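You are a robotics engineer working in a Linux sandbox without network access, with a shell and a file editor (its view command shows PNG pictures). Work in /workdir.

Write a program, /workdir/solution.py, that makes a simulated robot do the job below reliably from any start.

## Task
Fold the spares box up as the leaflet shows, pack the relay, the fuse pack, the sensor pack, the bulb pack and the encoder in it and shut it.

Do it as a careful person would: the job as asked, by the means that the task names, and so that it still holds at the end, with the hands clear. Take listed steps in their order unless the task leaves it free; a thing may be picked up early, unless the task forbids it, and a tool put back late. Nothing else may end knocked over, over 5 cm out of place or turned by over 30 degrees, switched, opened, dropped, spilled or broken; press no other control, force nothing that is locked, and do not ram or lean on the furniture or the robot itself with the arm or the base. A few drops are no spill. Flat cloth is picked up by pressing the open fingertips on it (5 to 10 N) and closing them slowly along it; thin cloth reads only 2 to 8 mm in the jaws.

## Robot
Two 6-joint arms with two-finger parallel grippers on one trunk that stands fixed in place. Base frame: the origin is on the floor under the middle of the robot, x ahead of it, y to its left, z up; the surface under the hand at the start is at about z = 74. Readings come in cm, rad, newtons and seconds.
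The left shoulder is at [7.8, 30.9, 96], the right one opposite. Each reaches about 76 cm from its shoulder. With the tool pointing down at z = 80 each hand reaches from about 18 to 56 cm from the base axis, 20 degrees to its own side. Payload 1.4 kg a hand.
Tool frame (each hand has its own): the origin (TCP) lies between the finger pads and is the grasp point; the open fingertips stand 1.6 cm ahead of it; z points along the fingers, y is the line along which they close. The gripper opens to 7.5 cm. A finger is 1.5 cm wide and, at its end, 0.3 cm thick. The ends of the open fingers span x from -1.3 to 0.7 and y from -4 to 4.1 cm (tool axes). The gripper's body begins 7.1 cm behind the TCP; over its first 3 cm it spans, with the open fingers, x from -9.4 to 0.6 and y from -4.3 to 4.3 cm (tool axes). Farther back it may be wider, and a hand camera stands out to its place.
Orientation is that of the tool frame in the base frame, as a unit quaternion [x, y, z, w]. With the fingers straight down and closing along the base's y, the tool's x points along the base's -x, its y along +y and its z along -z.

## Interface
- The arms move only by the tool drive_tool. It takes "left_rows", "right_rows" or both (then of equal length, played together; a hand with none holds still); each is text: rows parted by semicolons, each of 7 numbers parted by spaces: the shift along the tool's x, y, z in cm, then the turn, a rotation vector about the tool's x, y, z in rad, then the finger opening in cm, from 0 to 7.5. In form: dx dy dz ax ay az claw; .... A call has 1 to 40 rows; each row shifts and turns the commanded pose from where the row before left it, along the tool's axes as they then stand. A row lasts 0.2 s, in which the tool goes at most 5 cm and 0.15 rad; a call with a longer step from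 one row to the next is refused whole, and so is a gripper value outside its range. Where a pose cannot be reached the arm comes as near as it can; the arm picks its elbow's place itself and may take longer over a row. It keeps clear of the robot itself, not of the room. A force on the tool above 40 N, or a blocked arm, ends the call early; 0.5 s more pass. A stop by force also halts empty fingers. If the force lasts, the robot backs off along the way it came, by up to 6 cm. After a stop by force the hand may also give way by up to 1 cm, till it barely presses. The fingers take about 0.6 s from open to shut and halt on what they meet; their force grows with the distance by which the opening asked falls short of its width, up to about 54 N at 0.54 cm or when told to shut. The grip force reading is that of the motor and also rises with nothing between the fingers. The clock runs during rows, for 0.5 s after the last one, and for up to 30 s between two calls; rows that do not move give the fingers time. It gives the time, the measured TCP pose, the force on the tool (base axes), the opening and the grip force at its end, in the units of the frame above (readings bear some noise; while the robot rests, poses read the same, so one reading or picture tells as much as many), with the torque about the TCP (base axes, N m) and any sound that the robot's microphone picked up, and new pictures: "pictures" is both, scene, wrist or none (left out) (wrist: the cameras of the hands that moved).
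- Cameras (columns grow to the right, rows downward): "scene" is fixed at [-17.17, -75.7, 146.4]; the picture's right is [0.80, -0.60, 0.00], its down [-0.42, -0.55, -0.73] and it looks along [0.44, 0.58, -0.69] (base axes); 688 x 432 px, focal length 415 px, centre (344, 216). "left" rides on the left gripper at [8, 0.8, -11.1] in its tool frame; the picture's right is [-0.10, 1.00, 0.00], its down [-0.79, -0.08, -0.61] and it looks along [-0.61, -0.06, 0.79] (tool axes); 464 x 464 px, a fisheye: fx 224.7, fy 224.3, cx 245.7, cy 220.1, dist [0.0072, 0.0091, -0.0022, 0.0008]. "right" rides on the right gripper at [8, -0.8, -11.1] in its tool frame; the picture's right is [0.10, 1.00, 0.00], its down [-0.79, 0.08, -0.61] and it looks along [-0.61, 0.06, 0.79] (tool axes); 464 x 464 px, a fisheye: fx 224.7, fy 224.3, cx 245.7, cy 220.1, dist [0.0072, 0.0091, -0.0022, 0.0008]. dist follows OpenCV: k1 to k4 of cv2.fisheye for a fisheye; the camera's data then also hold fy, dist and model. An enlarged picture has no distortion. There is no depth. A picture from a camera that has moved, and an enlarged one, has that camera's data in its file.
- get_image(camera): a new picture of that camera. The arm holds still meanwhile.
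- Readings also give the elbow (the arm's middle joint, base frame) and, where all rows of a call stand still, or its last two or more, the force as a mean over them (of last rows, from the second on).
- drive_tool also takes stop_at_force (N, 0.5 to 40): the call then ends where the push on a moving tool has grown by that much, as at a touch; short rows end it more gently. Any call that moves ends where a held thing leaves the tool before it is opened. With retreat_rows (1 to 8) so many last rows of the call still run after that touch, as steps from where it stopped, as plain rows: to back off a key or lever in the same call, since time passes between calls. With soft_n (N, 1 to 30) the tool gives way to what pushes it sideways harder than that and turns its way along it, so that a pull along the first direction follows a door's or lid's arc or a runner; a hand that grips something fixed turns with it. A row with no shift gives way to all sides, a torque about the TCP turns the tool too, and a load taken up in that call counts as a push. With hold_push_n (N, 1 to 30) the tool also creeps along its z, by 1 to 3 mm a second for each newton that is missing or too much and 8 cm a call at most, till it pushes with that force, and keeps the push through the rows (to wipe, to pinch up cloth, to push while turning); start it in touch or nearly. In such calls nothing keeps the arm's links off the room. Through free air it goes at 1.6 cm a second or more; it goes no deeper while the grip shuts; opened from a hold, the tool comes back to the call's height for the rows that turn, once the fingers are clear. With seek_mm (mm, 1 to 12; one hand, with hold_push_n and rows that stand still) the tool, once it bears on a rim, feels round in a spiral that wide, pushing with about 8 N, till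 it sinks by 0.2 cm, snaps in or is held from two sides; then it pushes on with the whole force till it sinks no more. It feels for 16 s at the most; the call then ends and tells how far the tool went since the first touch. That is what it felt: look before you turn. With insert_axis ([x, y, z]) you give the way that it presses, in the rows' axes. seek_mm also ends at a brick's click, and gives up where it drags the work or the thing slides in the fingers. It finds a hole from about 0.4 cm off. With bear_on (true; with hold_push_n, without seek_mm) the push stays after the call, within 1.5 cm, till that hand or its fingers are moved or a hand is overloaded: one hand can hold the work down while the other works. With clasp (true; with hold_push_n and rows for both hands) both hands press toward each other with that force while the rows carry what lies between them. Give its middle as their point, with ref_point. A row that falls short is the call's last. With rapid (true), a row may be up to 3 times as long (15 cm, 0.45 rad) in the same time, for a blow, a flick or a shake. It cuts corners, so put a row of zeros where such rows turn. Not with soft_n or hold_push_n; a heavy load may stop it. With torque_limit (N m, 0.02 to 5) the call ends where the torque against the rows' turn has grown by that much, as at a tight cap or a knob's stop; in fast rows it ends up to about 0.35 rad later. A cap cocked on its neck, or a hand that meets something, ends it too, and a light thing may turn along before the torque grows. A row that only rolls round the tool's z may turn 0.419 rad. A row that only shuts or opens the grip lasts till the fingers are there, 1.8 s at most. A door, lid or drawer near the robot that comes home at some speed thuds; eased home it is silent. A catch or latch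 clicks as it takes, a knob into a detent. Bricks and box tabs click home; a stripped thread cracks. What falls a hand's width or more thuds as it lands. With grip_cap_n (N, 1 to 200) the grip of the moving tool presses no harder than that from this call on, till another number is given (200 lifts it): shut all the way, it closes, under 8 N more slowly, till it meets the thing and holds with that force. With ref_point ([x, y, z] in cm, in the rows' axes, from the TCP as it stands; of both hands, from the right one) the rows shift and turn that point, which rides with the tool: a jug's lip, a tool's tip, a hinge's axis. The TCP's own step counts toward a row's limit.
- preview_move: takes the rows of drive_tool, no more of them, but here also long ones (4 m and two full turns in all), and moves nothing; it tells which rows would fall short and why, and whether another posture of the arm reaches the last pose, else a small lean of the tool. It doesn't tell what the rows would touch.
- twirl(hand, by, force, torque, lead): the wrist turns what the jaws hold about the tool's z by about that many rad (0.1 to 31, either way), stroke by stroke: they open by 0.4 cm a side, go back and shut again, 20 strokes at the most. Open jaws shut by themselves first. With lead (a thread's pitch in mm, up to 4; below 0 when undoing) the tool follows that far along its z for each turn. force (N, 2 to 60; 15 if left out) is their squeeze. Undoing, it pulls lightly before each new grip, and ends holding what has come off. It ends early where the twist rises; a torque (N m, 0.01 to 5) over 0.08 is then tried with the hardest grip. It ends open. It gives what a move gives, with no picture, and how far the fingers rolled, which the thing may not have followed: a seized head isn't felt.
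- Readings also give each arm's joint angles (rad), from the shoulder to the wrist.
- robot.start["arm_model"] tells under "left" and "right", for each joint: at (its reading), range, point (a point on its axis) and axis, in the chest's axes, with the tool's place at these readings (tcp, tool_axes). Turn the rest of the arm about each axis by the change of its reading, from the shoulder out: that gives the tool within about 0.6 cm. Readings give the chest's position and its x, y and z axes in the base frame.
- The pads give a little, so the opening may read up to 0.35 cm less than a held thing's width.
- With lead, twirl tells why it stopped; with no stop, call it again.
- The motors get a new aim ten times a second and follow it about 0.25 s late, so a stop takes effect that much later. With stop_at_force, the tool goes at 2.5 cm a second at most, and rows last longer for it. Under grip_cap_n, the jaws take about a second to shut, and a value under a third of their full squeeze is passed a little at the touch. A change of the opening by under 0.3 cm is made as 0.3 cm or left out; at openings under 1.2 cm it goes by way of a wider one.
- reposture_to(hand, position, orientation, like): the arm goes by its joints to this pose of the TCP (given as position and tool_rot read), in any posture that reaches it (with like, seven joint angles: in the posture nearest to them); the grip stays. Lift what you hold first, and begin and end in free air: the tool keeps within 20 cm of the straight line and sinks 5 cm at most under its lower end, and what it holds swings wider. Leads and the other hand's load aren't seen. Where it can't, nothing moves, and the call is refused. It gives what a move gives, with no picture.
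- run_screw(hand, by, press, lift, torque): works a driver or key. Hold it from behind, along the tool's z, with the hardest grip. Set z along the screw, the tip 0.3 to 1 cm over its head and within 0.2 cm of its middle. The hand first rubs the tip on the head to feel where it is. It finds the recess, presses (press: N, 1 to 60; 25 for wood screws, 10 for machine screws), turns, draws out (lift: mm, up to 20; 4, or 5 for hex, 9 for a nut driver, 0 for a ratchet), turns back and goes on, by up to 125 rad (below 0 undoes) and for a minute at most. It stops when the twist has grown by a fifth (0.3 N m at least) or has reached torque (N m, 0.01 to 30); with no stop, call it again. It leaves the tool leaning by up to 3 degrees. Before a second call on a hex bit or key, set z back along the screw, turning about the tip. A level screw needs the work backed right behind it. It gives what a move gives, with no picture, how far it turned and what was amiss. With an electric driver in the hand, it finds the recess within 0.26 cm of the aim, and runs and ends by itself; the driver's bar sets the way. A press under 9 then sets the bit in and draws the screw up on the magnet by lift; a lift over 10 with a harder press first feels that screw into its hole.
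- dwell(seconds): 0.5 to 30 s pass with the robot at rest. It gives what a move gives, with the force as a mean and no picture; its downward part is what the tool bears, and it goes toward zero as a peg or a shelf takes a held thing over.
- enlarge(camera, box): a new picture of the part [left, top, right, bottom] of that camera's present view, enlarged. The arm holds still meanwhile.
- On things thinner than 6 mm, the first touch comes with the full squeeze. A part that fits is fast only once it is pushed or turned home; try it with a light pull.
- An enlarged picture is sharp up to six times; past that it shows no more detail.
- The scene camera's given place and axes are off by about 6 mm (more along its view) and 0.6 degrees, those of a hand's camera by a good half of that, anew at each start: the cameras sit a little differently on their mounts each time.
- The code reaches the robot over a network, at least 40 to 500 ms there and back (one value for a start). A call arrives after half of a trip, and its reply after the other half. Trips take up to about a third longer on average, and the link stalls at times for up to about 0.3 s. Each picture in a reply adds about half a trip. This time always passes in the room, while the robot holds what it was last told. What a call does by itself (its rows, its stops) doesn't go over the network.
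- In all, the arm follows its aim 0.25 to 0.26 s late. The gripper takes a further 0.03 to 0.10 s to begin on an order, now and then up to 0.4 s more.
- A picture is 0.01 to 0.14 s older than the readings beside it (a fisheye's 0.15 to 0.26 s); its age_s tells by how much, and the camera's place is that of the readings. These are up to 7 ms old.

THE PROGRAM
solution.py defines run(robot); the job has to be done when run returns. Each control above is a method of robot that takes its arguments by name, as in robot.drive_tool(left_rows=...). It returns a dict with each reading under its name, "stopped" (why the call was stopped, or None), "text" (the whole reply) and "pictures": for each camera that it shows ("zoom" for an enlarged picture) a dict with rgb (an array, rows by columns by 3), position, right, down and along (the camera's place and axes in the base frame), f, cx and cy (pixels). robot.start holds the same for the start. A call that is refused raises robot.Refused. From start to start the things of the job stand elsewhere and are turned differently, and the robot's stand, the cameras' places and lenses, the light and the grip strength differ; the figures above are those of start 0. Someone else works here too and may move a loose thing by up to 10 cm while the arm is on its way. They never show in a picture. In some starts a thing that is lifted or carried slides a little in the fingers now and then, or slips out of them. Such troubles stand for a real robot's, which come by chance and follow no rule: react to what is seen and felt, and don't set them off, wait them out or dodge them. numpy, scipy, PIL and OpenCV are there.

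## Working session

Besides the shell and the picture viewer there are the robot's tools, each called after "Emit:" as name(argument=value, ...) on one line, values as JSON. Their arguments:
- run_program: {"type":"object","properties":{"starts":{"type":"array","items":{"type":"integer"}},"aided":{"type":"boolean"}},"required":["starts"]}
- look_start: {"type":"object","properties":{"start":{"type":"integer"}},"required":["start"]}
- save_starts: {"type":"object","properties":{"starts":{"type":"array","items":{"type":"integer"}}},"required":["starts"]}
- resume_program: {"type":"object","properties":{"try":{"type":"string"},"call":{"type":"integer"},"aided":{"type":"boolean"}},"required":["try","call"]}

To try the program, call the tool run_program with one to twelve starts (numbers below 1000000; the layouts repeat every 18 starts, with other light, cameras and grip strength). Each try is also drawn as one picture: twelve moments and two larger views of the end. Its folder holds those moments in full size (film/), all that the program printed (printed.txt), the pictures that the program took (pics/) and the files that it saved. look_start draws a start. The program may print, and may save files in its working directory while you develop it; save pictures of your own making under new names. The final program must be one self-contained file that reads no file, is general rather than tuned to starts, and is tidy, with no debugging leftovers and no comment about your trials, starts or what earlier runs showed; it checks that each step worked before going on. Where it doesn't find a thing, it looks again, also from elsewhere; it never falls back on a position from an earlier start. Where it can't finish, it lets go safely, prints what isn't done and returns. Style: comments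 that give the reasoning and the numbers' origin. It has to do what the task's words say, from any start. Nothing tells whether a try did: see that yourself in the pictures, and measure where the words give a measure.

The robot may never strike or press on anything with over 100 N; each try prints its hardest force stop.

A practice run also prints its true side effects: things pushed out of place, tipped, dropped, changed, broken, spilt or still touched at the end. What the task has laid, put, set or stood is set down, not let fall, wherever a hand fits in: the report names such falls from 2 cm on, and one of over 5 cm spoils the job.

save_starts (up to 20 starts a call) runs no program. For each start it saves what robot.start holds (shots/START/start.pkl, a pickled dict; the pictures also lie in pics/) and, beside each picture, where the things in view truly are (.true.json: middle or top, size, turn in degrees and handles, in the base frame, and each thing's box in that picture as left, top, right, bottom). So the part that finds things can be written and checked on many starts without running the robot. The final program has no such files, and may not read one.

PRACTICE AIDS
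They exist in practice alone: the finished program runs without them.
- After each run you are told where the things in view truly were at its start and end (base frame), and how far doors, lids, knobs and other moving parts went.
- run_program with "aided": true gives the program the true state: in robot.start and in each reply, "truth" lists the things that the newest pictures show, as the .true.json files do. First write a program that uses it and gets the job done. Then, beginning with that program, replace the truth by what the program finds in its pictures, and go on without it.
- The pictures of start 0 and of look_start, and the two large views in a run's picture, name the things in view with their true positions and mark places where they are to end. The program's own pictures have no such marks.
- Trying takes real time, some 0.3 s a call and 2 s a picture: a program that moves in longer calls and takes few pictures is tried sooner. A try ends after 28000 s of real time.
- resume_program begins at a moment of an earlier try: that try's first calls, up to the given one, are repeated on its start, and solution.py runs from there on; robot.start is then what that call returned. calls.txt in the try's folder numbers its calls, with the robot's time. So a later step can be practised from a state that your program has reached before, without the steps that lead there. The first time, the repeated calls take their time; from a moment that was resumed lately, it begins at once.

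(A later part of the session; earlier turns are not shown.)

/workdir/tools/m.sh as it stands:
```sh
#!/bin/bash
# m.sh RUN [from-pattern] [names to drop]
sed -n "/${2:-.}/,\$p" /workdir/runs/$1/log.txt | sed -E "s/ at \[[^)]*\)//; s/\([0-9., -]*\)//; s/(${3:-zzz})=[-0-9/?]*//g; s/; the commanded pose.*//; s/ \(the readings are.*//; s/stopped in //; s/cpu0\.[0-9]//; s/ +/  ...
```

```bash
cd /workdir; tools/m.sh 050_start23 "folding the lid" 'Rbe|Lbe|Rfe|Lfe|top|inner|front' | grep -v -E "goal|edge|bent" | sed -n 1,70p | cut -c1-170; for r in runs/049_start* runs/050_start*; do echo -n "$r "; sed -n '/===== shutting/,$p' $r/log.txt | grep -m1 -E "look" | grep -o -E "(R|L)(side|wing)=[-0-9/?]*" | tr '\n' ' '; echo; done
```

```text
===== folding the lid's wings and flap up
 plan: here 7.4 there 2.1 ('Fold', 'flap', -2.5, 49, 'right', -1, 0)
draw ('Hold', 'left side', 'right', 3, -1, 0, 0.0, 2.2, 0) [ 33.5 -12.5] 166
 look[437 984s] r ok d [-0.04 0.16 0.04] 0.2 Rside=90/89 Lside=91/90 
 look[447 996s] r ok d [ 0.06 -0.12 0.04] 0.1 Rside=90/89 Lside=90/90 
('Fold', 'flap', -2.5, 49, 'right', -1, 0) None cost 1.5
 look[449 1001s] r ok d [ 0.14 -0.08 -0.01] 0.1 Rside=90/89 Lside=92/90 
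 [455] STOP row 21 (right hand): the held thing left the tool
 [456] STOP row 1 (right hand): the held thing left the tool
 look[461 1031s] r ok d [ 0.02 -0.71 0.02] -0.2 flap=41/40 Rside=90/89? Lside=92/90 cpu1.1
('Fold', 'flap', -2.5, 42, 'right', -1, 0) None cost 1.1
 look[472 1058s] r ok d [ 0.2 0.05 -0. ] 0.3 flap=87/86 Rside=90/89 Lside=92/90 cpu1.2
('Fold', 'left wing', -3.0, 35, 'right', -1, 0) None cost 3.9
 look[474 1064s] r ok d [-0.1 -0.1 -0.03] -0.0 flap=87/86 Rside=89/89 Lside=92/90 
 look[485 1084s] r ok d [-0.35 0.06 -0.01] -0.4 flap=86/86 Rside=89/89 Lside=92/90 Lwing=31/28 cpu1.8
('Fold', 'left wing', -3.0, 42, 'right', -1, -15) None cost 2.2
 look[495 1112s] r ok d [-0.01 0.2 0.03] -0.1 flap=86/86 Rside=89/89 Lside=91/90 Lwing=81/81 cpu1.3
('Fold', 'left wing', -3.0, 35, 'right', -1, -15) None cost 2.5
 look[497 1116s] r ok d [-0.02 0.06 -0.03] -0.1 flap=86/86 Rside=89/89 Lside=91/90 Lwing=81/81 
 look[506 1140s] r ok d [-0.02 0.09 0.01] 0.1 flap=87/86 Rside=89/89 Lside=91/90 Lwing=87/87 cpu1.1
 plan: here None there 3.3 ('Fold', 'right wing', -1.5, 28, 'right', 1, 0)
draw ('Hold', 'right side', 'right', 3, 1, 0, 0.0, 2.2, 0) [ 38. -10.] 180
 look[508 1152s] r ok d [ 0.16 0.03 -0.07] 0.1 flap=87/86? Rside=90/89 Lside=92/90 Lwing=87/87? 
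 look[517 1163s] r ok d [0.07 0.24 0.02] -0.7 flap=87/86? Rside=91/90 Lside=92/90? Lwing=87/87? 
('Fold', 'right wing', -3.0, 28, 'right', 1, 0) None cost 2.7
 look[519 1166s] r ok d [-0.04 -0.04 -0.01] -0.1 flap=87/86 Rside=90/90 Lside=92/90 Lwing=87/87 
 [523] right hand out of reach, approached as far as the arm can: row 9 (row 9: the arm would meet the robot's body; short by 0.7 cm and 0.017 rad)
 [524] STOP row 12 (right hand): the force on the tool passed its limit at 44 N
 [526] STOP row 1 (right hand): the force on the tool passed its limit at 40 N
 [528] STOP row 1 (right hand): the force on the tool passed its limit at 40 N
 look[535 1196s] r ok d [ 0.39 0.08 -0. ] 0.7 flap=87/86 Rside=90/90 Rwing=9/8 Lside=92/90 Lwing=88/87 cpu1.5
('Fold', 'right wing', -3.0, 28, 'right', 1, 0) None cost 2.5
 [540] right hand out of reach, approached as far as the arm can: row 8 (row 8: the arm would meet the robot's body; short by 0.5 cm and 0.017 rad)
 [543] STOP row 1 (right hand): the force on the tool passed its limit at 40 N
 look[550 1228s] r ok d [0.38 0.07 0. ] 0.1 flap=87/86 Rside=90/90 Rwing=30/29 Lside=92/90 Lwing=88/87 cpu1.7
('Fold', 'right wing', -3.0, 28, 'right', 1, 0) None cost 2.0
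 look[561 1256s] r ok d [ 0.18 0.01 -0.11] 0.1 flap=86/86 Rside=90/90 Rwing=83/83 Lside=92/90 Lwing=88/87 cpu1.6
('Fold', 'right wing', -1.5, 28, 'right', 1, 0) None cost 2.1
 look[563 1260s] r ok d [-0.3 0.08 0.07] -0.3 flap=86/86 Rside=90/90 Rwing=83/83 Lside=92/90 Lwing=88/87 
 look[572 1285s] r ok d [0.19 0.13 0.01] 0.1 flap=86/86 Rside=91/90 Rwing=87/87 Lside=92/90 Lwing=88/87 cpu1.3
 look[574 1288s] r ok d [-0.12 -0.27 0.01] -0.1 flap=86/86 Rside=91/90 Rwing=87/87 Lside=92/90 Lwing=88/87 cpu1.7
 look[576 1294s] r ok d [-0.44 0.02 0.02] -0.1 flap=87/86 Rside=90/90? Rwing=87/87 Lside=91/90 Lwing=88/87 cpu1.6
 look[578 1298s] r ok d [ 0.11 0.11 -0.04] 0.1 flap=86/86 Rside=90/90 Rwing=86/87 Lside=91/90 Lwing=88/87 cpu1.7
CK 578 s5 1298s
 cpu 50
===== raising the lid
('Raise', 'flap', -2, 'right', -1, 15) ('Hold', 'right side', 'left', -4, -1, 24, 16.0, 2.9, 0) cost 3.3
 look[582 1307s] l ok d [ 0.23 -0.05 -0.07] -0.2 flap=86/86 Rside=91/90 Rwing=86/87? Lside=93/90? Lwing=89/87 
 look[587 1314s] r ok d [0.51 0.06 0.11] 0.0 flap=89/86 Rside=91/90 Rwing=86/87? Lside=92/90? Lwing=89/87 
 look[602 1351s] r ok d [ 0.16 0.07 -0.01] -0.2 back=18/19 flap=89/86? Rside=90/92 Rwing=86/86 Lside=93/90? Lwing=89/87? 
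CK 602 s6 1351s
 cpu 2
===== packing the items
('Shut', 0, -42, 'right', -1, 15) ('Press', , 'left', 30, -16, -45) cost 4.7
carry fuse pack ('Carry', 'right', 0, 15, 3) [ 55.15 -42.78] -> [31.61 -7.56]
 seen off by [0.24 0.4 ] -0
 width 2.94 tip [0.19 0.14 0.33]
 look[612 1374s] r ok d [ 0.06 0.02 -0.02] -0.2 back=19/19 flap=89/86? Rside=92/92 Rwing=86/86? Lside=93/90 Lwing=89/87? 
 put off by [ 0.09 -0.34]
carry bulb pack ('Carry', 'left', 0, 30, 1.6) [46.03 16.76] -> [36.56 -7.3 ]
 seen off by [-0.01 0.18] 4
 width 3.33 tip [-0.17 0.07 0.73]
 look[629 1402s] l ok d [-0.28 0.17 0.03] -0.6 back=19/19 flap=89/86? Rside=93/92 Rwing=86/86? Lside=92/90 Lwing=89/87? 
 put off by [0.39 0.43]
carry encoder ('Carry', 'left', 0, 15, 3) [55.49 15.74] -> [41.88 -7.11]
 seen off by [-0.24 0.6 ] 0
 width 3.66 tip [ 0.4 -0.09 0.16]
 look[646 1427s] l ok d [-0.14 0.18 0.02] -0.4 back=19/19 flap=89/86? Rside=93/92 Rwing=85/86? Lside=91/90 Lwing=89/87 
 put off by [-0.8 -0.14]
carry relay ('Carry', 'left', 0, 30, 3) [57.34 28.17] -> [ 31.74 -15.88]
runs/049_start0 Rside=90/90? Rwing=89/88 Lside=90/89 Lwing=90/88? 
runs/049_start1 
runs/049_start10 Rside=91/90 Rwing=89/88 Lside=90/89 Lwing=91/90? 
runs/049_start11 
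runs/049_start12 
runs/049_start2 Rside=90/89 Rwing=86/86 Lside=94/90 Lwing=91/90? 
runs/049_start4 Rside=90/89 Rwing=89/88 Lside=92/90? Lwing=91/89? 
runs/049_start5 
runs/049_start6 
runs/049_start7 Rside=90/90 Rwing=90/88 Lside=91/89? Lwing=93/90 
runs/049_start8 Rside=91/90 Rwing=87/86 Lside=92/90 Lwing=89/87? 
runs/049_start9 Rside=90/89? Rwing=87/87 Lside=92/90 Lwing=92/90? 
runs/050_start1 Rside=91/90 Rwing=88/87 Lside=91/90? Lwing=91/89? 
runs/050_start11 
runs/050_start12 Rside=90/90 Rwing=86/87 Lside=92/90 Lwing=90/88? 
runs/050_start13 
runs/050_start14 
runs/050_start15 
runs/050_start16 Rside=91/90 Rwing=92/91 Lside=92/90? Lwing=89/87? 
runs/050_start17 Rside=91/90? Rwing=89/89 Lside=92/90 Lwing=88/86? 
runs/050_start23 Rside=91/92 Rwing=86/86 Lside=92/90? Lwing=90/87 
runs/050_start27 Rside=90/90 Rwing=87/87 Lside=93/91? Lwing=92/90? 
runs/050_start3 Rside=91/90 Rwing=90/89 Lside=92/90? Lwing=92/90? 
runs/050_start6 Rside=93/92? Rwing=90/90 Lside=92/91 Lwing=89/88? 
```

```bash
cd /workdir; for r in runs/049_start* runs/050_start*; do echo -n "$r "; sed -n '/===== shutting/,$p' $r/log.txt | grep -E "goal|FAILED" | head -12 | sed -E 's/ *goal ([0-9]+) at ([0-9]+) lag ([-0-9.]+).* fw ([-0-9.]+).*/\1:\2(\4)/' | tr '\n' ' '; echo; done | grep "(" | cut -c1-220; cat src/f_hands.py | sed -n 1,245p
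```

```text
runs/049_start0 20:20(-0.9) 38:34(-0.2) 51:40(2.1) 51:42(4.3) 51:42(6.0) 51:42(6.0) 51:42(6.0) 51:42(6.0) 51:42(6.0) 51:42(6.0) 51:42(6.0) 51:42(6.0) 
runs/049_start10 20:20(-0.3) 38:38(-0.4) 51:51(-0.6) 60:60(-0.1) 69:69(-0.1) 
runs/049_start2 20:20(-0.8) 38:38(-1.2) 51:51(-1.2) 60:60(-0.7) 69:69(-1.1) 
runs/049_start4 20:20(-0.8) 38:38(-1.2) 51:51(-1.4) 60:60(-0.3) 69:69(-0.6)    FAILED the lid's flap does not go in 51:51(-0.6) 60:60(-0.4) 69:69(-0.3) 
runs/049_start7 20:20(-0.8) 38:38(-1.2) 51:51(-1.5) 60:60(-0.7) 69:69(-1.4) 
runs/049_start8 20:20(-0.6) 38:38(-0.9) 51:51(-1.2) 60:60(-0.7) 69:69(-1.3)    FAILED the lid does not stay shut 51:51(-1.1) 60:60(-1.0) 69:69(-1.8) 
runs/049_start9 20:20(-0.1) 38:26(2.7) 44:27(6.0) 45:28(6.0) 46:30(6.0) 48:30(6.0) 48:30(6.0) 48:32(6.0) 50:32(6.0) 50:32(6.0) 50:33(6.0) 51:33(6.0) 
runs/050_start1 20:20(-0.7) 38:38(-1.0) 51:51(-1.4) 60:60(-0.6) 69:69(-1.2) 
runs/050_start12 20:15(0.9) 33:33(0.8) 51:48(1.5) 51:48(2.3) 51:48(2.9) 51:48(3.6) 51:48(4.3) 51:48(4.9) 51:48(5.5) 51:48(6.0) 51:50(6.0) 51:50(6.0) 
runs/050_start16 20:20(-0.5) 38:38(-0.5) 51:51(-0.7) 60:60(-0.4) 69:69(-0.8) 
runs/050_start17 20:20(-0.5) 38:38(-0.5) 51:51(-0.7) 60:60(-0.3) 69:69(-0.5) 
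runs/050_start23 20:20(-0.5) 38:38(-0.8) 51:44(0.9) 51:44(2.6) 51:44(4.2) 51:44(5.7) 51:44(6.0) 51:44(6.0) 51:44(6.0) 51:45(6.0) 51:45(6.0) 51:45(6.0) 
runs/050_start27 20:20(-0.6) 38:38(-0.8) 51:51(-1.0) 60:60(-0.3) 69:69(-0.5) 
runs/050_start3 20:20(-0.3) 38:38(-0.5) 51:51(-0.6) 60:60(-0.4) 69:69(-0.8) 
runs/050_start6 20:20(-0.3) 38:38(-0.5) 51:51(-0.5) 60:60(-0.4) 69:69(-0.7) 


# ---------------------------------------------------------------------------------------------------- moving
# Where an idle hand waits (joint angles): folded up high on its own side, pointing down and away from the work.
PARKED = {"left": np.array([.5, -.2, 1.7, 1.2, 0, 0]), "right": np.array([-.9, -.2, 1.7, 1.2, 0, 0])}
NOTHING = np.zeros((0, 3))


class Hands:
    """Drives the arms, by aims for their joints, and keeps them off the room, the box, the items and each other."""

    def __init__(self, robot):
        self.robot, self.now = robot, dict(robot.start)
        self.arm = {h: Arm(robot.start, h) for h in HANDS}
        self.aim = {h: self.joints(h) for h in HANDS}
        self.claw = {h: OPEN for h in HANDS}
        self.bias = {h: np.zeros(6) for h in HANDS}      # how far the joints rest short of their aims
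        self.adrift = set(HANDS)                         # hands whose aim is known only roughly, as after a stop
        self.room = self.box = self.carrier = None       # `carrier` is the hand that has an item, if one has
        self.loose, self.clicks = [], 0                  # the items that lie about, and the clicks heard

    def call(self, name, **arguments):
        try:
            self.now.update(getattr(self.robot, name)(**arguments))
        except self.robot.Refused as refusal:
            raise Failed("the robot refused a move (%s)" % refusal) from None
        self.clicks += self.now["text"].count("click")

    def joints(self, h):
        return self.arm[h].joints(self.now[h + "_joint angles"])

    def pose(self, h):
        return self.arm[h].true_pose(self.joints(h))

    def opening(self, h):
        return self.now[h + "_opening"]

    def litter(self, but=None):
        return np.vstack([NOTHING] + [item.cloud() for item in self.loose if item is not but])

    def play(self, h, postures, claws=None, lead=0, step=4.0, still=0, repairs=8, pictures="none", **options):
        """Goes through the postures, with the aim `lead` beyond each, by at most `step` cm a row, and stays for `still`
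        rows more. Returns why the robot stopped short, if it did."""
        arm, aims = self.arm[h], np.reshape(postures + lead, (-1, 6))
        claws = np.broadcast_to(np.clip(self.claw[h] if claws is None else claws, 0, OPEN), len(aims))
        path = [np.r_[self.aim[h], self.claw[h]]]
        for goal in np.c_[np.clip(aims, arm.low + .02, arm.high - .02), claws]:
            T = arm.read_pose(np.linspace(path[-1], goal, 11)[:, :6])
            D = inv(T[:-1]) @ T[1:]
            count = 10 * max(norm(D[:, :3, 3]).max() / step, norm(rotvec(D[:, :3, :3])).max() / min(.14, step * .06))
            path += list(np.linspace(path[-1], goal, int(count) + 2)[1:])
        path = np.array(path + path[-1:] * still)
        for first in range(0, len(path) - 1, 40):
            part = path[first:first + 41]
            T = arm.read_pose(part[:, :6])
            D = inv(T[:-1]) @ T[1:]
            rows = ";".join(" ".join("%.6f" % v for v in row) for row in np.c_[D[:, :3, 3], rotvec(D[:, :3, :3]), part[1:, 6]])
            self.call("drive_tool", **{h + "_rows": rows}, **options, pictures=pictures if first + 41 >= len(path) else "none")
            self.aim[h], self.claw[h], why = part[-1, :6], part[-1, 6], self.now["stopped"]
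            if why:
                row = re.search(r"row (\d+)", why)
                rest = path[first + min(int(row[1]) if row else 40, len(part) - 1):]
                self.stopped(h, rest[0, 6], repairs)
                # The robot also stops whenever card that pressed on the pads comes free, as it does in folding.
                if "held thing" in why and self.carrier != h and repairs:
                    return self.play(h, rest[:, :6], rest[:, 6], step=step, repairs=repairs - 1, pictures=pictures, **options)
                return why
            if "out of reach" in self.now["text"]:
                self.aim[h] = self.joints(h) + np.broadcast_to(lead, aims.shape)[-1]
                self.adrift.add(h)
                return "out of reach"
        return None

    def stopped(self, h, claw, repairs):
        """After a stop the robot aims both hands where they stand, so one that holds the box down needs its push anew."""
        other, aim = OTHER[h], self.aim[OTHER[h]]
        self.aim, self.claw[h], self.adrift = {k: self.joints(k) for k in HANDS}, claw, set(HANDS)
        if repairs and norm(aim - self.aim[other]) > .1:
            self.play(other, aim, step=1.2, repairs=0)

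    def follow(self, h, poses, claws=None, push=None, **options):
        """Goes through true tool poses. `push` is (force, point of the tool) for the hand to bear on something."""
        q = self.arm[h].solve(np.asarray(poses))
        return self.play(h, q, claws, self.bias[h] + (self.arm[h].give(q, *push) if push else 0), **options)

    def settle(self, h, T, claw=None, within=.25, **options):
        """Goes straight to T in free air, and aims off by what sag and friction leave, till the fingertips are there."""
        here = self.pose(h)
        stopped = self.follow(h, blend(here, T, np.linspace(0, 1, int(norm(T[:3, 3] - here[:3, 3]) / 2.5) + 2)[1:]), claw, **options)
        for _ in range(2):
            if stopped or norm(apply(self.pose(h), TIP) - apply(T, TIP)) < within:
                break
            self.bias[h] = np.clip(self.bias[h] + self.arm[h].solve(T) - self.joints(h), -.06, .06)
            stopped = self.follow(h, T)
        if stopped:
            raise Failed("the %s hand did not get to the work (%s)" % (h, stopped))

    def resync(self, h):
        """Rows are steps from the robot's own aim, so in free air that aim is set anew wherever it may differ from ours."""
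        if h in self.adrift:
            aim = self.joints(h)
            try:
                self.call("reposture_to", hand=h, position=self.now[h + "_position"], orientation=self.now[h + "_tool_rot"],
                          like=self.now[h + "_joint angles"])
            except Failed:                 # refused right beside the robot's own body; the rough aim will do to get away
                return
            self.aim[h] = aim
            self.adrift.discard(h)

    def wait(self, seconds):
        self.call("dwell", seconds=seconds)

    def clearance(self, h, q, opening, cloud, other=None, tips=True):
        """The least gap (cm) between the arm at each posture and the table, the room, `cloud` and the other arm at the
        posture `other`. Without `tips`, the fingers' ends may touch the table."""
        c, r = self.arm[h].balls(q, opening)
        counts = np.where(tips | (np.arange(len(r)) >= TIPS), 0, np.inf)
        gap = np.minimum(self.room.gap(c), c[..., 2] - TABLE + counts)
        if len(cloud):
            gap = np.minimum(gap, cKDTree(cloud).query(c, distance_upper_bound=15)[0])
        if other is not None:
            c2, r2 = self.arm[OTHER[h]].balls(other, self.claw[OTHER[h]])
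            gap = np.minimum(gap, (cdist(c.reshape(-1, 3), c2) - r2).min(-1).reshape(gap.shape) - 1)
        return (gap - r).min(-1)

    def route(self, h, goal, claw):
        """A way through the joints' space, straight if that is free, else by way of two postures; and whether it will do."""
        arm, start, cloud = self.arm[h], self.joints(h), np.vstack([self.box.cloud(), self.litter()])
        gap = lambda q: self.clearance(h, q, max(claw, self.opening(h)), cloud, self.joints(OTHER[h]))
        ends, tips = gap(np.array([start, goal])), apply(arm.read_pose(np.array([start, goal])), TIP)
        length = lambda a, b: norm((a - b) * [2, 2, 1.5, 1, 1, .5])

        def short(a, b):
            # Near its ends a way can't be freer than they are; from there it should gain room quickly, up to 3 cm,
            # or 5 cm for an item, which stands out of the fingers.
            q = np.linspace(a, b, 24)
            wanted = (ends + .2 * norm(apply(arm.read_pose(q), TIP)[..., None, :] - tips)).min(-1)
            return np.maximum(np.minimum(wanted, 5 if self.carrier == h else 3) - gap(q) - .3, 0).max(0)

        if ends[1] < -.5 or not short(start, goal):
            return [goal], ends[1] >= -.5
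        # The postures to choose from: those straight over the two ends, and some drawn by lot round them and between.
        over = arm.solve(np.array([raised(arm.true_pose(q), up) for q in (start, goal) for up in (0, 4, 9, 15)]))
        seeds = np.vstack([over, np.linspace(over[2], over[6], 5), [np.r_[q[0], PARKED[h][1:5], q[5]] for q in (start, goal)]])
        via = np.vstack([seeds, *(seeds + np.random.default_rng(0).normal(size=(10, *seeds.shape)) * [.2, .2, .3, .3, .2, .3])])
        via = np.clip(via, np.r_[arm.low[:2], .5, arm.low[3:]] + .08, arm.high - .08)
        first, last = short(start + 0 * via, via), short(via, goal + 0 * via)
        total = (length(start, via) + 6 * first)[:, None] + length(via[:, None], via) + (length(via, goal) + 6 * last)
        for ranks in np.split(np.argsort(total, axis=None)[:2000], [40, 300]):
            i, j = np.unravel_index(ranks, total.shape)
            between = short(via[i], via[j])
            k = (total[i, j] + 6 * between).argmin()
            worst = max(first[i[k]], between[k], last[j[k]])
            if between[k] < .5:
                break
        if worst >= 1.7: print("    route", h, "worst %.1f" % worst, ends, start, goal, self.joints(OTHER[h]))  # dbg
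        return [via[i[k]], via[j[k]], goal], worst < 1.7

    def travel(self, h, goal, claw=None, alone=False, **options):
        """Takes the hand through free air to these joint angles. Unless `alone`, the other hand may be sent away."""
        claw = self.claw[h] if claw is None else claw
        if claw < self.claw[h] - 3:        # fingers that are to be shut need less room on the way, too
            self.play(h, self.aim[h], claw)
        for _ in range(2):
            self.resync(h)
            way, free = self.route(h, goal, claw)
            if not free and not alone:
                self.park(OTHER[h], alone=True)
                way, free = self.route(h, goal, claw)
            if not free:
                raise Failed("there is no free way for the %s hand" % h)
            if self.play(h, np.array(way), claw, self.bias[h], step=4.8, **options) not in (None, "out of reach"):
                raise Failed("the %s hand was stopped on its way" % h)
            if norm(self.joints(h) - goal) < .15:
                return
            self.adrift.add(h)
        raise Failed("the %s hand did not get to its place" % h)

    def park(self, h, alone=False):
        if norm(self.joints(h) - PARKED[h]) > .2:
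            self.travel(h, PARKED[h], alone=alone)

    def withdraw(self):
        """From wherever a step broke off, each hand stops pushing, sets down what it carries, lets go and draws back."""
        for h in HANDS:
            if self.carrier == h and self.opening(h) > 1:
                T = self.pose(h)
                self.follow(h, raised(T, TABLE + .6 - apply(T, TIP)[2]), step=1, stop_at_force=10)
            # The box may not be where it is thought to be, so a hand that is low or has a grip counts as near it, too.
            near = self.clearance(h, self.joints(h), self.opening(h), np.vstack([self.box.cloud(), self.litter()])) < 1.5
            if near or apply(self.pose(h), TIP)[2] < TABLE + 12 or self.opening(h) > self.claw[h] + .1:
                self.play(h, self.joints(h), lead=self.bias[h], step=2)
                self.play(h, self.aim[h], self.opening(h) + 2.5, still=2)
                back = self.pose(h) @ pose(p=-3 * Z)
                q = self.arm[h].solve(np.array([raised(back, up) for up in (0, 4, 8)]))
                self.play(h, np.vstack([self.joints(h), q[self.arm[h].room(q) > -5]]), lead=self.bias[h], step=2)
        self.carrier = None

    def retire(self):
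        """Leaves both hands empty and, as far as they can get there, parked."""
        for move in (self.withdraw, lambda: self.park("left"), lambda: self.park("right")) if self.room else ():
            try:
                move()
            except Failed as failure:
                print("The hands may not be clear: %s." % failure)

    def picture(self, camera):
        """A hand's picture is up to 0.26 s older than the readings, so it is taken after a row of rest."""
        if camera in HANDS:
            self.play(camera, self.aim[camera], pictures="wrist")
        if camera not in HANDS or self.now["stopped"]:
            self.call("get_image", camera=camera)
        picture = self.now["pictures"][camera]
        balls = [self.arm[h].balls(self.joints(h), self.opening(h)) for h in HANDS]
        return View(picture, self.arm[camera].camera(self.joints(camera)) if camera in HANDS else camera_pose(picture),
                    np.vstack([c for c, _ in balls]), np.concatenate([r + (.5 if h == camera else 2) for h, (_, r) in zip(HANDS, balls)]))

    def viewpoints(self, h, points, near, far, count=4000):
        """Postures at which the hand's camera is `near` to `far` cm from these points, and how well it sees each:
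        1 above the fingertips, 0.4 lower down, where the fingers hide half of the picture, 0 outside it."""
        arm, random = self.arm[h], np.random.default_rng(0)
        along = unit(np.c_[random.uniform(-1.3, 1.3, (count, 2)), -np.ones(count)])
        R = frame(along, random.normal(size=(count, 3)))
        eye = points.mean(0) - along * random.uniform(near, far, (count, 1))
        q = arm.solve(pose(R @ turn(X, -random.uniform(8, 30, count)), eye) @ inv(arm.mount))
        q = q[arm.room(q) > 10]
        q = q[self.clearance(h, q, OPEN, self.box.cloud(), PARKED[OTHER[h]]) > 5] if len(q) else q
        d = unit(apply(inv(arm.camera(q))[:, None], points))
        return q, ((abs(d[..., :2]).max(-1) < sin(50)) & (d[..., 2] > .4) & (d[..., 1] < .35)) * np.where(d[..., 1] < -.17, 1, .4)

    def vantage(self, points, eye, used=()):
        """Takes a camera to where it sees the points from near `eye`, but not from where it has been `used` already.
        Returns its hand."""
        choices = []
        for h in HANDS:
            q, shown = self.viewpoints(h, points, 20, 38)
            eyes = self.arm[h].camera(q)[:, :3, 3]
            cost = norm(eyes - eye) / 5 + 10 * (1 - shown.mean(1)) + .5 * norm(q - self.joints(h)) + sum(5 * (norm(eyes - e) < 9) for e in used)
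            choices += [(cost.min(), h, q[cost.argmin()])] if len(q) else []
        if not choices:
            return None
        _, h, q = min(choices, key=lambda choice: choice[0])
        self.park(OTHER[h])
        self.travel(h, q, OPEN)
        return h
```

```bash
cd /workdir; for r in 049_start0 049_start9 050_start12; do echo "#### $r"; tools/m.sh $r "shutting" 'Rbe|Lbe|Rfe|Lfe|top|inner|front' | awk '/goal/{n++; if(n<=4||n%6==0)print; next}{n=0; print}' | cut -c1-180 | head -42; done
```

```text
#### 049_start0
===== shutting the lid
('Shut', 2.5, -26, 'right', -1, 15) ('Press', , 'left', 30, -16, -45) cost 5.7
 look[696 1637s] l ok d [0.08 0.2 0.05] -0.3 back=18/18? lid=-0/-1 flap=83/82 Rside=90/90? Rwing=89/88 Lside=90/89 Lwing=90/88? 
 holder at [ 0.46 -7.83 4.73]
 look[701 1644s] r ok d [ 0.05 -0.22 -0.13] 0.3 back=16/18? lid=-0/-1 flap=82/82 Rside=91/90? Rwing=87/88 Lside=90/89 Lwing=90/88? 
 up: in [-7.4 -0.09 18.91] out [-0.83 -0.04 15.38] tilt -28.4 op 7.46 g0 F [ 4 -4 1]
 [708] taken
 T[708 1656s] flap=82 lid=10 Rwing=88 Lside=89 Rside=90 Lwing=88
 goal 20 at 20 lag -0.7 off [ 0.28 -0.67 -0.24] fw -0.9 op 7.5 g0
 goal 38 at 34 lag 0.6 off [0.08 0.39 0.44] fw -0.2 op 7.5 g3
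 goal 51 at 40 lag 1.9 off [-0.03 0.96 1.7 ] fw 2.1 op 7.5 g2
 goal 51 at 42 lag 1.8 off [0.02 0.86 1.67] fw 4.3 op 7.5 g2
 goal 51 at 42 lag 1.7 off [0.03 0.81 1.52] fw 6.0 op 7.5 g3
 goal 51 at 42 lag 1.6 off [0.05 0.85 1.39] fw 6.0 op 7.5 g3
 FAILED the lid's wings do not go in
 look[726 1681s] l ok d [-0.24 -2.95 0.18] -0.1 back=46/44 lid=7/11 flap=82/82 Rside=92/90 Rwing=86/88 Lside=90/89? Lwing=90/88? cpu2.6
('Shut', -2.5, -42, 'right', -1, 30) ('Press', , 'left', 30, -32, -45) cost 5.9
 look[730 1692s] l ok d [ 0.26 -0.07 -0.07] -0.2 back=47/44? lid=7/11 flap=81/82 Rside=90/90 Rwing=88/88 Lside=90/89 Lwing=90/88 
 holder at [ 0.32 -7.91 4.66]
 look[735 1699s] r ok d [0.64 0.01 0.04] 1.4 back=46/44? lid=8/11 flap=81/82 Rside=90/90 Rwing=88/88 Lside=89/89 Lwing=90/88? 
 up: in [-7.73 -0.46 20.51] out [-2.25 -0.43 15.45] tilt -42.7 op 7.46 g0 F [ 3 -4 0]
 [741] taken
 T[741 1708s] flap=82 lid=17 Lwing=88 Rwing=88 Rside=90 Lside=89
 goal 26 at 26 lag -0.8 off [ 0.42 -0.81 -0.23] fw -1.0 op 7.5 g1
 goal 44 at 44 lag -0.2 off [ 0.29 -0.31 0.03] fw -1.2 op 7.5 g0
 goal 51 at 51 lag -0.3 off [ 0.17 -0.41 0. ] fw -1.5 op 7.5 g0
 look[748 1720s] r ok d [-1.21 -0.31 -0.08] -1.1 back=91/44? lid=52/51 flap=83/82 Rside=90/90? Rwing=88/88 Lside=89/89 Lwing=90/88 
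 goal 60 at 60 lag -0.9 off [ 1.34 -0.5 -0.7 ] fw -1.0 op 7.5 g0
 goal 69 at 69 lag -0.2 off [ 0.24 -0.33 -0.12] fw -1.3 op 7.5 g0
 look[751 1725s] r ok d [ 0.02 -0.1 -0.08] -0.2 back=90/44? lid=67/70 flap=83/82 Rside=90/90? Rwing=88/88 Lside=89/89 Lwing=90/88 
 look[755 1730s] r ok d [-0.12 0.16 0.05] -0.1 back=91/44? lid=70/70 flap=83/82 Rside=91/90? Rwing=88/88 Lside=89/89 Lwing=90/88 
 tilted: in [-17.23 -0.06 7.79] out [-9.86 -0.07 8.94] tilt 8.9 op 7.46 g0 F [0 2 1]
 [758] taken
 T[758 1733s] flap=82 lid=70 Lwing=88 Lside=89 Rwing=88
 pushed 4.4: in [-15.23 0.12 7.65] out [-9.59 0.13 8.71] tilt 10.6 op 5.74 g0 F [0 2 2]
 [760] taken
 T[760 1735s] flap=99 lid=72 Lwing=88 Lside=89 Rwing=88
 lowered: in [-14.39 0.1 6.18] out [-9.96 0.1 7.32] tilt 14.4 op 4.58 g11 F [-3 -1 6]
 [762] taken
 T[762 1738s] flap=116 lid=83 Lwing=88 Lside=89 Rwing=88
 pushed 3.7: in [-13.62 0.29 8.18] out [-9.83 0.28 8.92] tilt 11.1 op 3.87 g9 F [-2 -1 3]
 [764] taken
#### 049_start9
===== shutting the lid
('Shut', 2.5, -42, 'right', -1, 0) ('Press', , 'left', 15, -32, -45) cost 4.2
 look[709 1568s] l ok d [-0.23 -0.07 0.01] 0.1 back=19/12? lid=-0/9 flap=82/82 Rside=90/89? Rwing=87/87 Lside=92/90 Lwing=92/90? 
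 holder at [-2.19 -7.88 4.39]
 look[713 1573s] r ok d [ 0.38 -0.21 0.06] -0.0 back=19/12? lid=-0/9 flap=82/82 Rside=90/89 Rwing=86/87? Lside=91/90 Lwing=93/90? 
 up: in [-6.16 -0.15 20.67] out [-0.7 -0.19 15.54] tilt -43.2 op 7.49 g0 F [ 2 -2 -2]
 [720] taken
 T[720 1584s] flap=82 lid=61 Rwing=87 Lside=89 Rside=89 Lwing=90
 goal 20 at 20 lag -0.1 off [ 0.53 -0.26 0.4 ] fw -0.1 op 7.5 g0
 goal 38 at 26 lag 2.4 off [0.66 1.77 1.58] fw 2.7 op 7.5 g1
 goal 44 at 27 lag 3.0 off [0.63 2.15 2.11] fw 6.0 op 7.5 g1
 goal 45 at 28 lag 3.1 off [0.59 2.13 2.26] fw 6.0 op 7.5 g1
 goal 48 at 30 lag 3.4 off [0.49 2.28 2.48] fw 6.0 op 7.5 g1
 goal 51 at 33 lag 3.1 off [0.15 2.58 1.92] fw 6.0 op 7.5 g1
 FAILED the lid's wings do not go in
 look[738 1608s] l ok d [-4.15 -4.34 -0.1 ] -0.3 back=32/34 lid=34/32 flap=82/82 Rside=89/89 Rwing=85/84 Lside=92/89? Lwing=93/84? cpu2.7
('Shut', 0, -42, 'right', -1, 30) ('Press', , 'left', 30, -16, -45) cost 5.4
 look[742 1618s] l ok d [-0.17 0.28 0.02] 0.3 back=33/34? lid=34/32 flap=83/82 Rside=89/89 Rwing=85/84 Lside=92/89 Lwing=92/84? 
 holder at [-2.16 -7.89 4.58]
 look[747 1624s] r ok d [ 0.03 -0.2 0.06] -0.1 back=31/34? lid=35/32 flap=83/82 Rside=90/89 Rwing=85/84 Lside=93/89 Lwing=92/84? 
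 up: in [-12. -0.05 17.79] out [-5.8 0.02 13.59] tilt -34.4 op 7.49 g0 F [-2 -4 2]
 [753] taken
 T[753 1632s] flap=82 lid=57 Rwing=85 Lside=89 Lwing=85
 goal 51 at 51 lag -0.3 off [-0.08 -0.36 -0.05] fw -0.3 op 7.5 g0
 look[758 1640s] r ok d [ 0.15 0.4 -0. ] -0.1 back=87/34? lid=58/62 flap=85/82 Rside=90/89 Rwing=85/87 Lside=93/89? Lwing=91/87 
 goal 60 at 60 lag -0.3 off [-0.12 -0.74 0.11] fw -0.3 op 7.5 g0
 goal 69 at 69 lag -0.3 off [ 0.05 -0.01 -0.29] fw -0.7 op 7.5 g0
 look[761 1644s] r ok d [-0.11 -0.02 -0.06] -0.0 back=92/34? lid=68/69 flap=85/82 Rside=91/89 Rwing=85/87 Lside=93/89? Lwing=91/87 
 look[765 1648s] r ok d [-0.06 -0.13 0.04] 0.1 back=92/34? lid=66/67 flap=85/82 Rside=91/89 Rwing=85/87 Lside=93/89? Lwing=91/87 
 tilted: in [-17.04 0.08 7.98] out [-9.64 0.05 9.18] tilt 9.3 op 7.49 g1 F [-2 -4 1]
 [767] taken
 T[767 1650s] flap=82 lid=67 Rwing=87 Lwing=87 Rside=89
 pushed 4.4: in [-15.31 0.11 7.25] out [-9.95 0.14 8.25] tilt 10.4 op 5.45 g1 F [4 4 1]
 [769] taken
 T[769 1652s] flap=96 lid=74 Rwing=87 Lwing=87 Rside=89
 lowered: in [-15.13 -0.09 5.28] out [-10.88 -0.04 6.3 ] tilt 13.1 op 4.37 g3 F [-3 -7 2]
 [771] taken
 T[771 1654s] flap=108 lid=85 Rwing=88 Rside=89 Lwing=88
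 pressed 2: in [-16.92 -0.22 5.92] out [-9.47 -0.18 5.08] tilt -6.6 op 7.49 g0 F [5 4 1]
 [774] taken
 T[774 1657s] lid=93 flap=88 Rwing=88 Rside=89 Lwing=88
 pressed 2: in [-16.98 -0.26 5.73] out [-9.54 -0.23 4.84] tilt -6.9 op 7.49 g1 F [1 1 5]
#### 050_start12
===== shutting the lid
('Shut', 2.5, -34, 'right', -1, 30) ('Press', , 'left', 30, -16, -45) cost 5.5
 look[601 1551s] l ok d [-0.09 -0.17 -0.05] 0.1 back=16/18? lid=-0/-2 flap=78/79 Rside=90/90 Rwing=86/87 Lside=92/90 Lwing=90/88? 
 holder at [-0.11 -7.97 4.69]
 look[606 1558s] r ok d [-0.03 -0.21 0.04] 0.0 back=16/18? lid=-0/-2 flap=78/79 Rside=90/90 Rwing=86/87 Lside=92/90 Lwing=90/88? 
 up: in [-7.05 -0.11 19.27] out [-0.99 -0.07 14.87] tilt -36.1 op 7.49 g1 F [ 6 -1 1]
 [612] taken
 T[612 1570s] flap=79 lid=9 Rwing=87 Lside=90 Lwing=88 Rside=90
 goal 20 at 15 lag 0.8 off [ 0.14 0.96 -0.43] fw 0.9 op 7.5 g2
 goal 33 at 33 lag -0.1 off [ 0.1 0.22 -0.53] fw 0.8 op 7.5 g1
 goal 51 at 48 lag 0.6 off [0.18 0.31 0.55] fw 1.5 op 7.5 g1
 goal 51 at 48 lag 0.6 off [0.18 0.29 0.53] fw 2.3 op 7.5 g1
 goal 51 at 48 lag 0.6 off [0.19 0.27 0.51] fw 3.6 op 7.5 g1
 goal 51 at 50 lag 0.4 off [0.19 0.16 0.4 ] fw 6.0 op 7.5 g1
 look[628 1594s] r ok d [ 0.14 -0.87 0.08] -2.8 back=90/18? lid=57/57 flap=79/63 Rside=89/90 Rwing=86/88 Lside=92/90? Lwing=89/88 
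 goal 60 at 60 lag -0.6 off [ 0.49 -0.25 -0.5 ] fw -0.7 op 7.5 g1
 goal 69 at 69 lag -0.6 off [ 0.4 -0.27 -0.55] fw -1.4 op 7.5 g0
 look[631 1599s] r ok d [ 0.1 -0.26 0.1 ] -0.4 back=91/18? lid=71/72 flap=72/63 Rside=89/90 Rwing=86/88 Lside=92/90? Lwing=90/88 
 look[635 1604s] r ok d [-0.1 0.14 -0.06] -0.2 back=90/18? lid=69/70 flap=71/64 Rside=89/90 Rwing=86/88 Lside=92/90? Lwing=89/88 
 tilted: in [-17.2 -0.19 7.78] out [-9.81 -0.14 9.01] tilt 9.2 op 7.49 g0 F [0 0 2]
 [637] taken
 T[637 1606s] flap=64 lid=70 Rwing=88 Rside=90 Lwing=88 
 pushed 4.4: in [-15.55 0.24 7.8 ] out [-9.94 0.29 8.83] tilt 10.0 op 5.70 g0 F [-1 -2 2]
 [639] taken
 T[639 1609s] flap=87 lid=72 Rwing=88 Rside=90 Lwing=88 Lside=90
 lowered: in [-15.04 0.29 7.13] out [-10.75 0.31 8.16] tilt 13.4 op 4.41 g6 F [-4 -6 11]
 [641] taken
 T[641 1612s] flap=94 lid=74 Rwing=88 Rside=90 Lwing=88 Lside=90
 pushed 3.7: in [-14.47 0.31 7.77] out [-10.72 0.34 8.39] tilt 9.1 op 3.80 g3 F [0 0 1]
 [643] taken
 T[643 1615s] flap=103 lid=75 Rwing=88 Rside=90 Lwing=88 Lside=90
 lowered: in [-14.8 0.12 5.3 ] out [-11.08 0.18 6.09] tilt 11.5 op 3.80 g3 F [ 0 -2 2]
 [645] taken
 T[645 1618s] flap=96 lid=88 Rwing=88 Rside=90 Lwing=88 Lside=90
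 pressed 2: in [-17.51 -0.42 6.29] out [-10.29 -0.38 5.23] tilt -8.5 op 7.30 g0 F [ 3 3 -1]
 [648] taken
 T[648 1622s] lid=92 flap=88 Rwing=88 Rside=90 back=88
 pressed 2: in [-17.74 -0.33 6.16] out [-10.53 -0.28 5.02] tilt -9.1 op 7.30 g0 F [0 0 4]
 [650] taken
 T[650 1624s] lid=93 flap=87 Rwing=88 Rside=90 back=89
 pressed 7: in [-18.03 -0.51 6.06] out [-10.83 -0.43 4.85] tilt -9.8 op 7.30 g0 F [2 0 6]
 [652] taken
```

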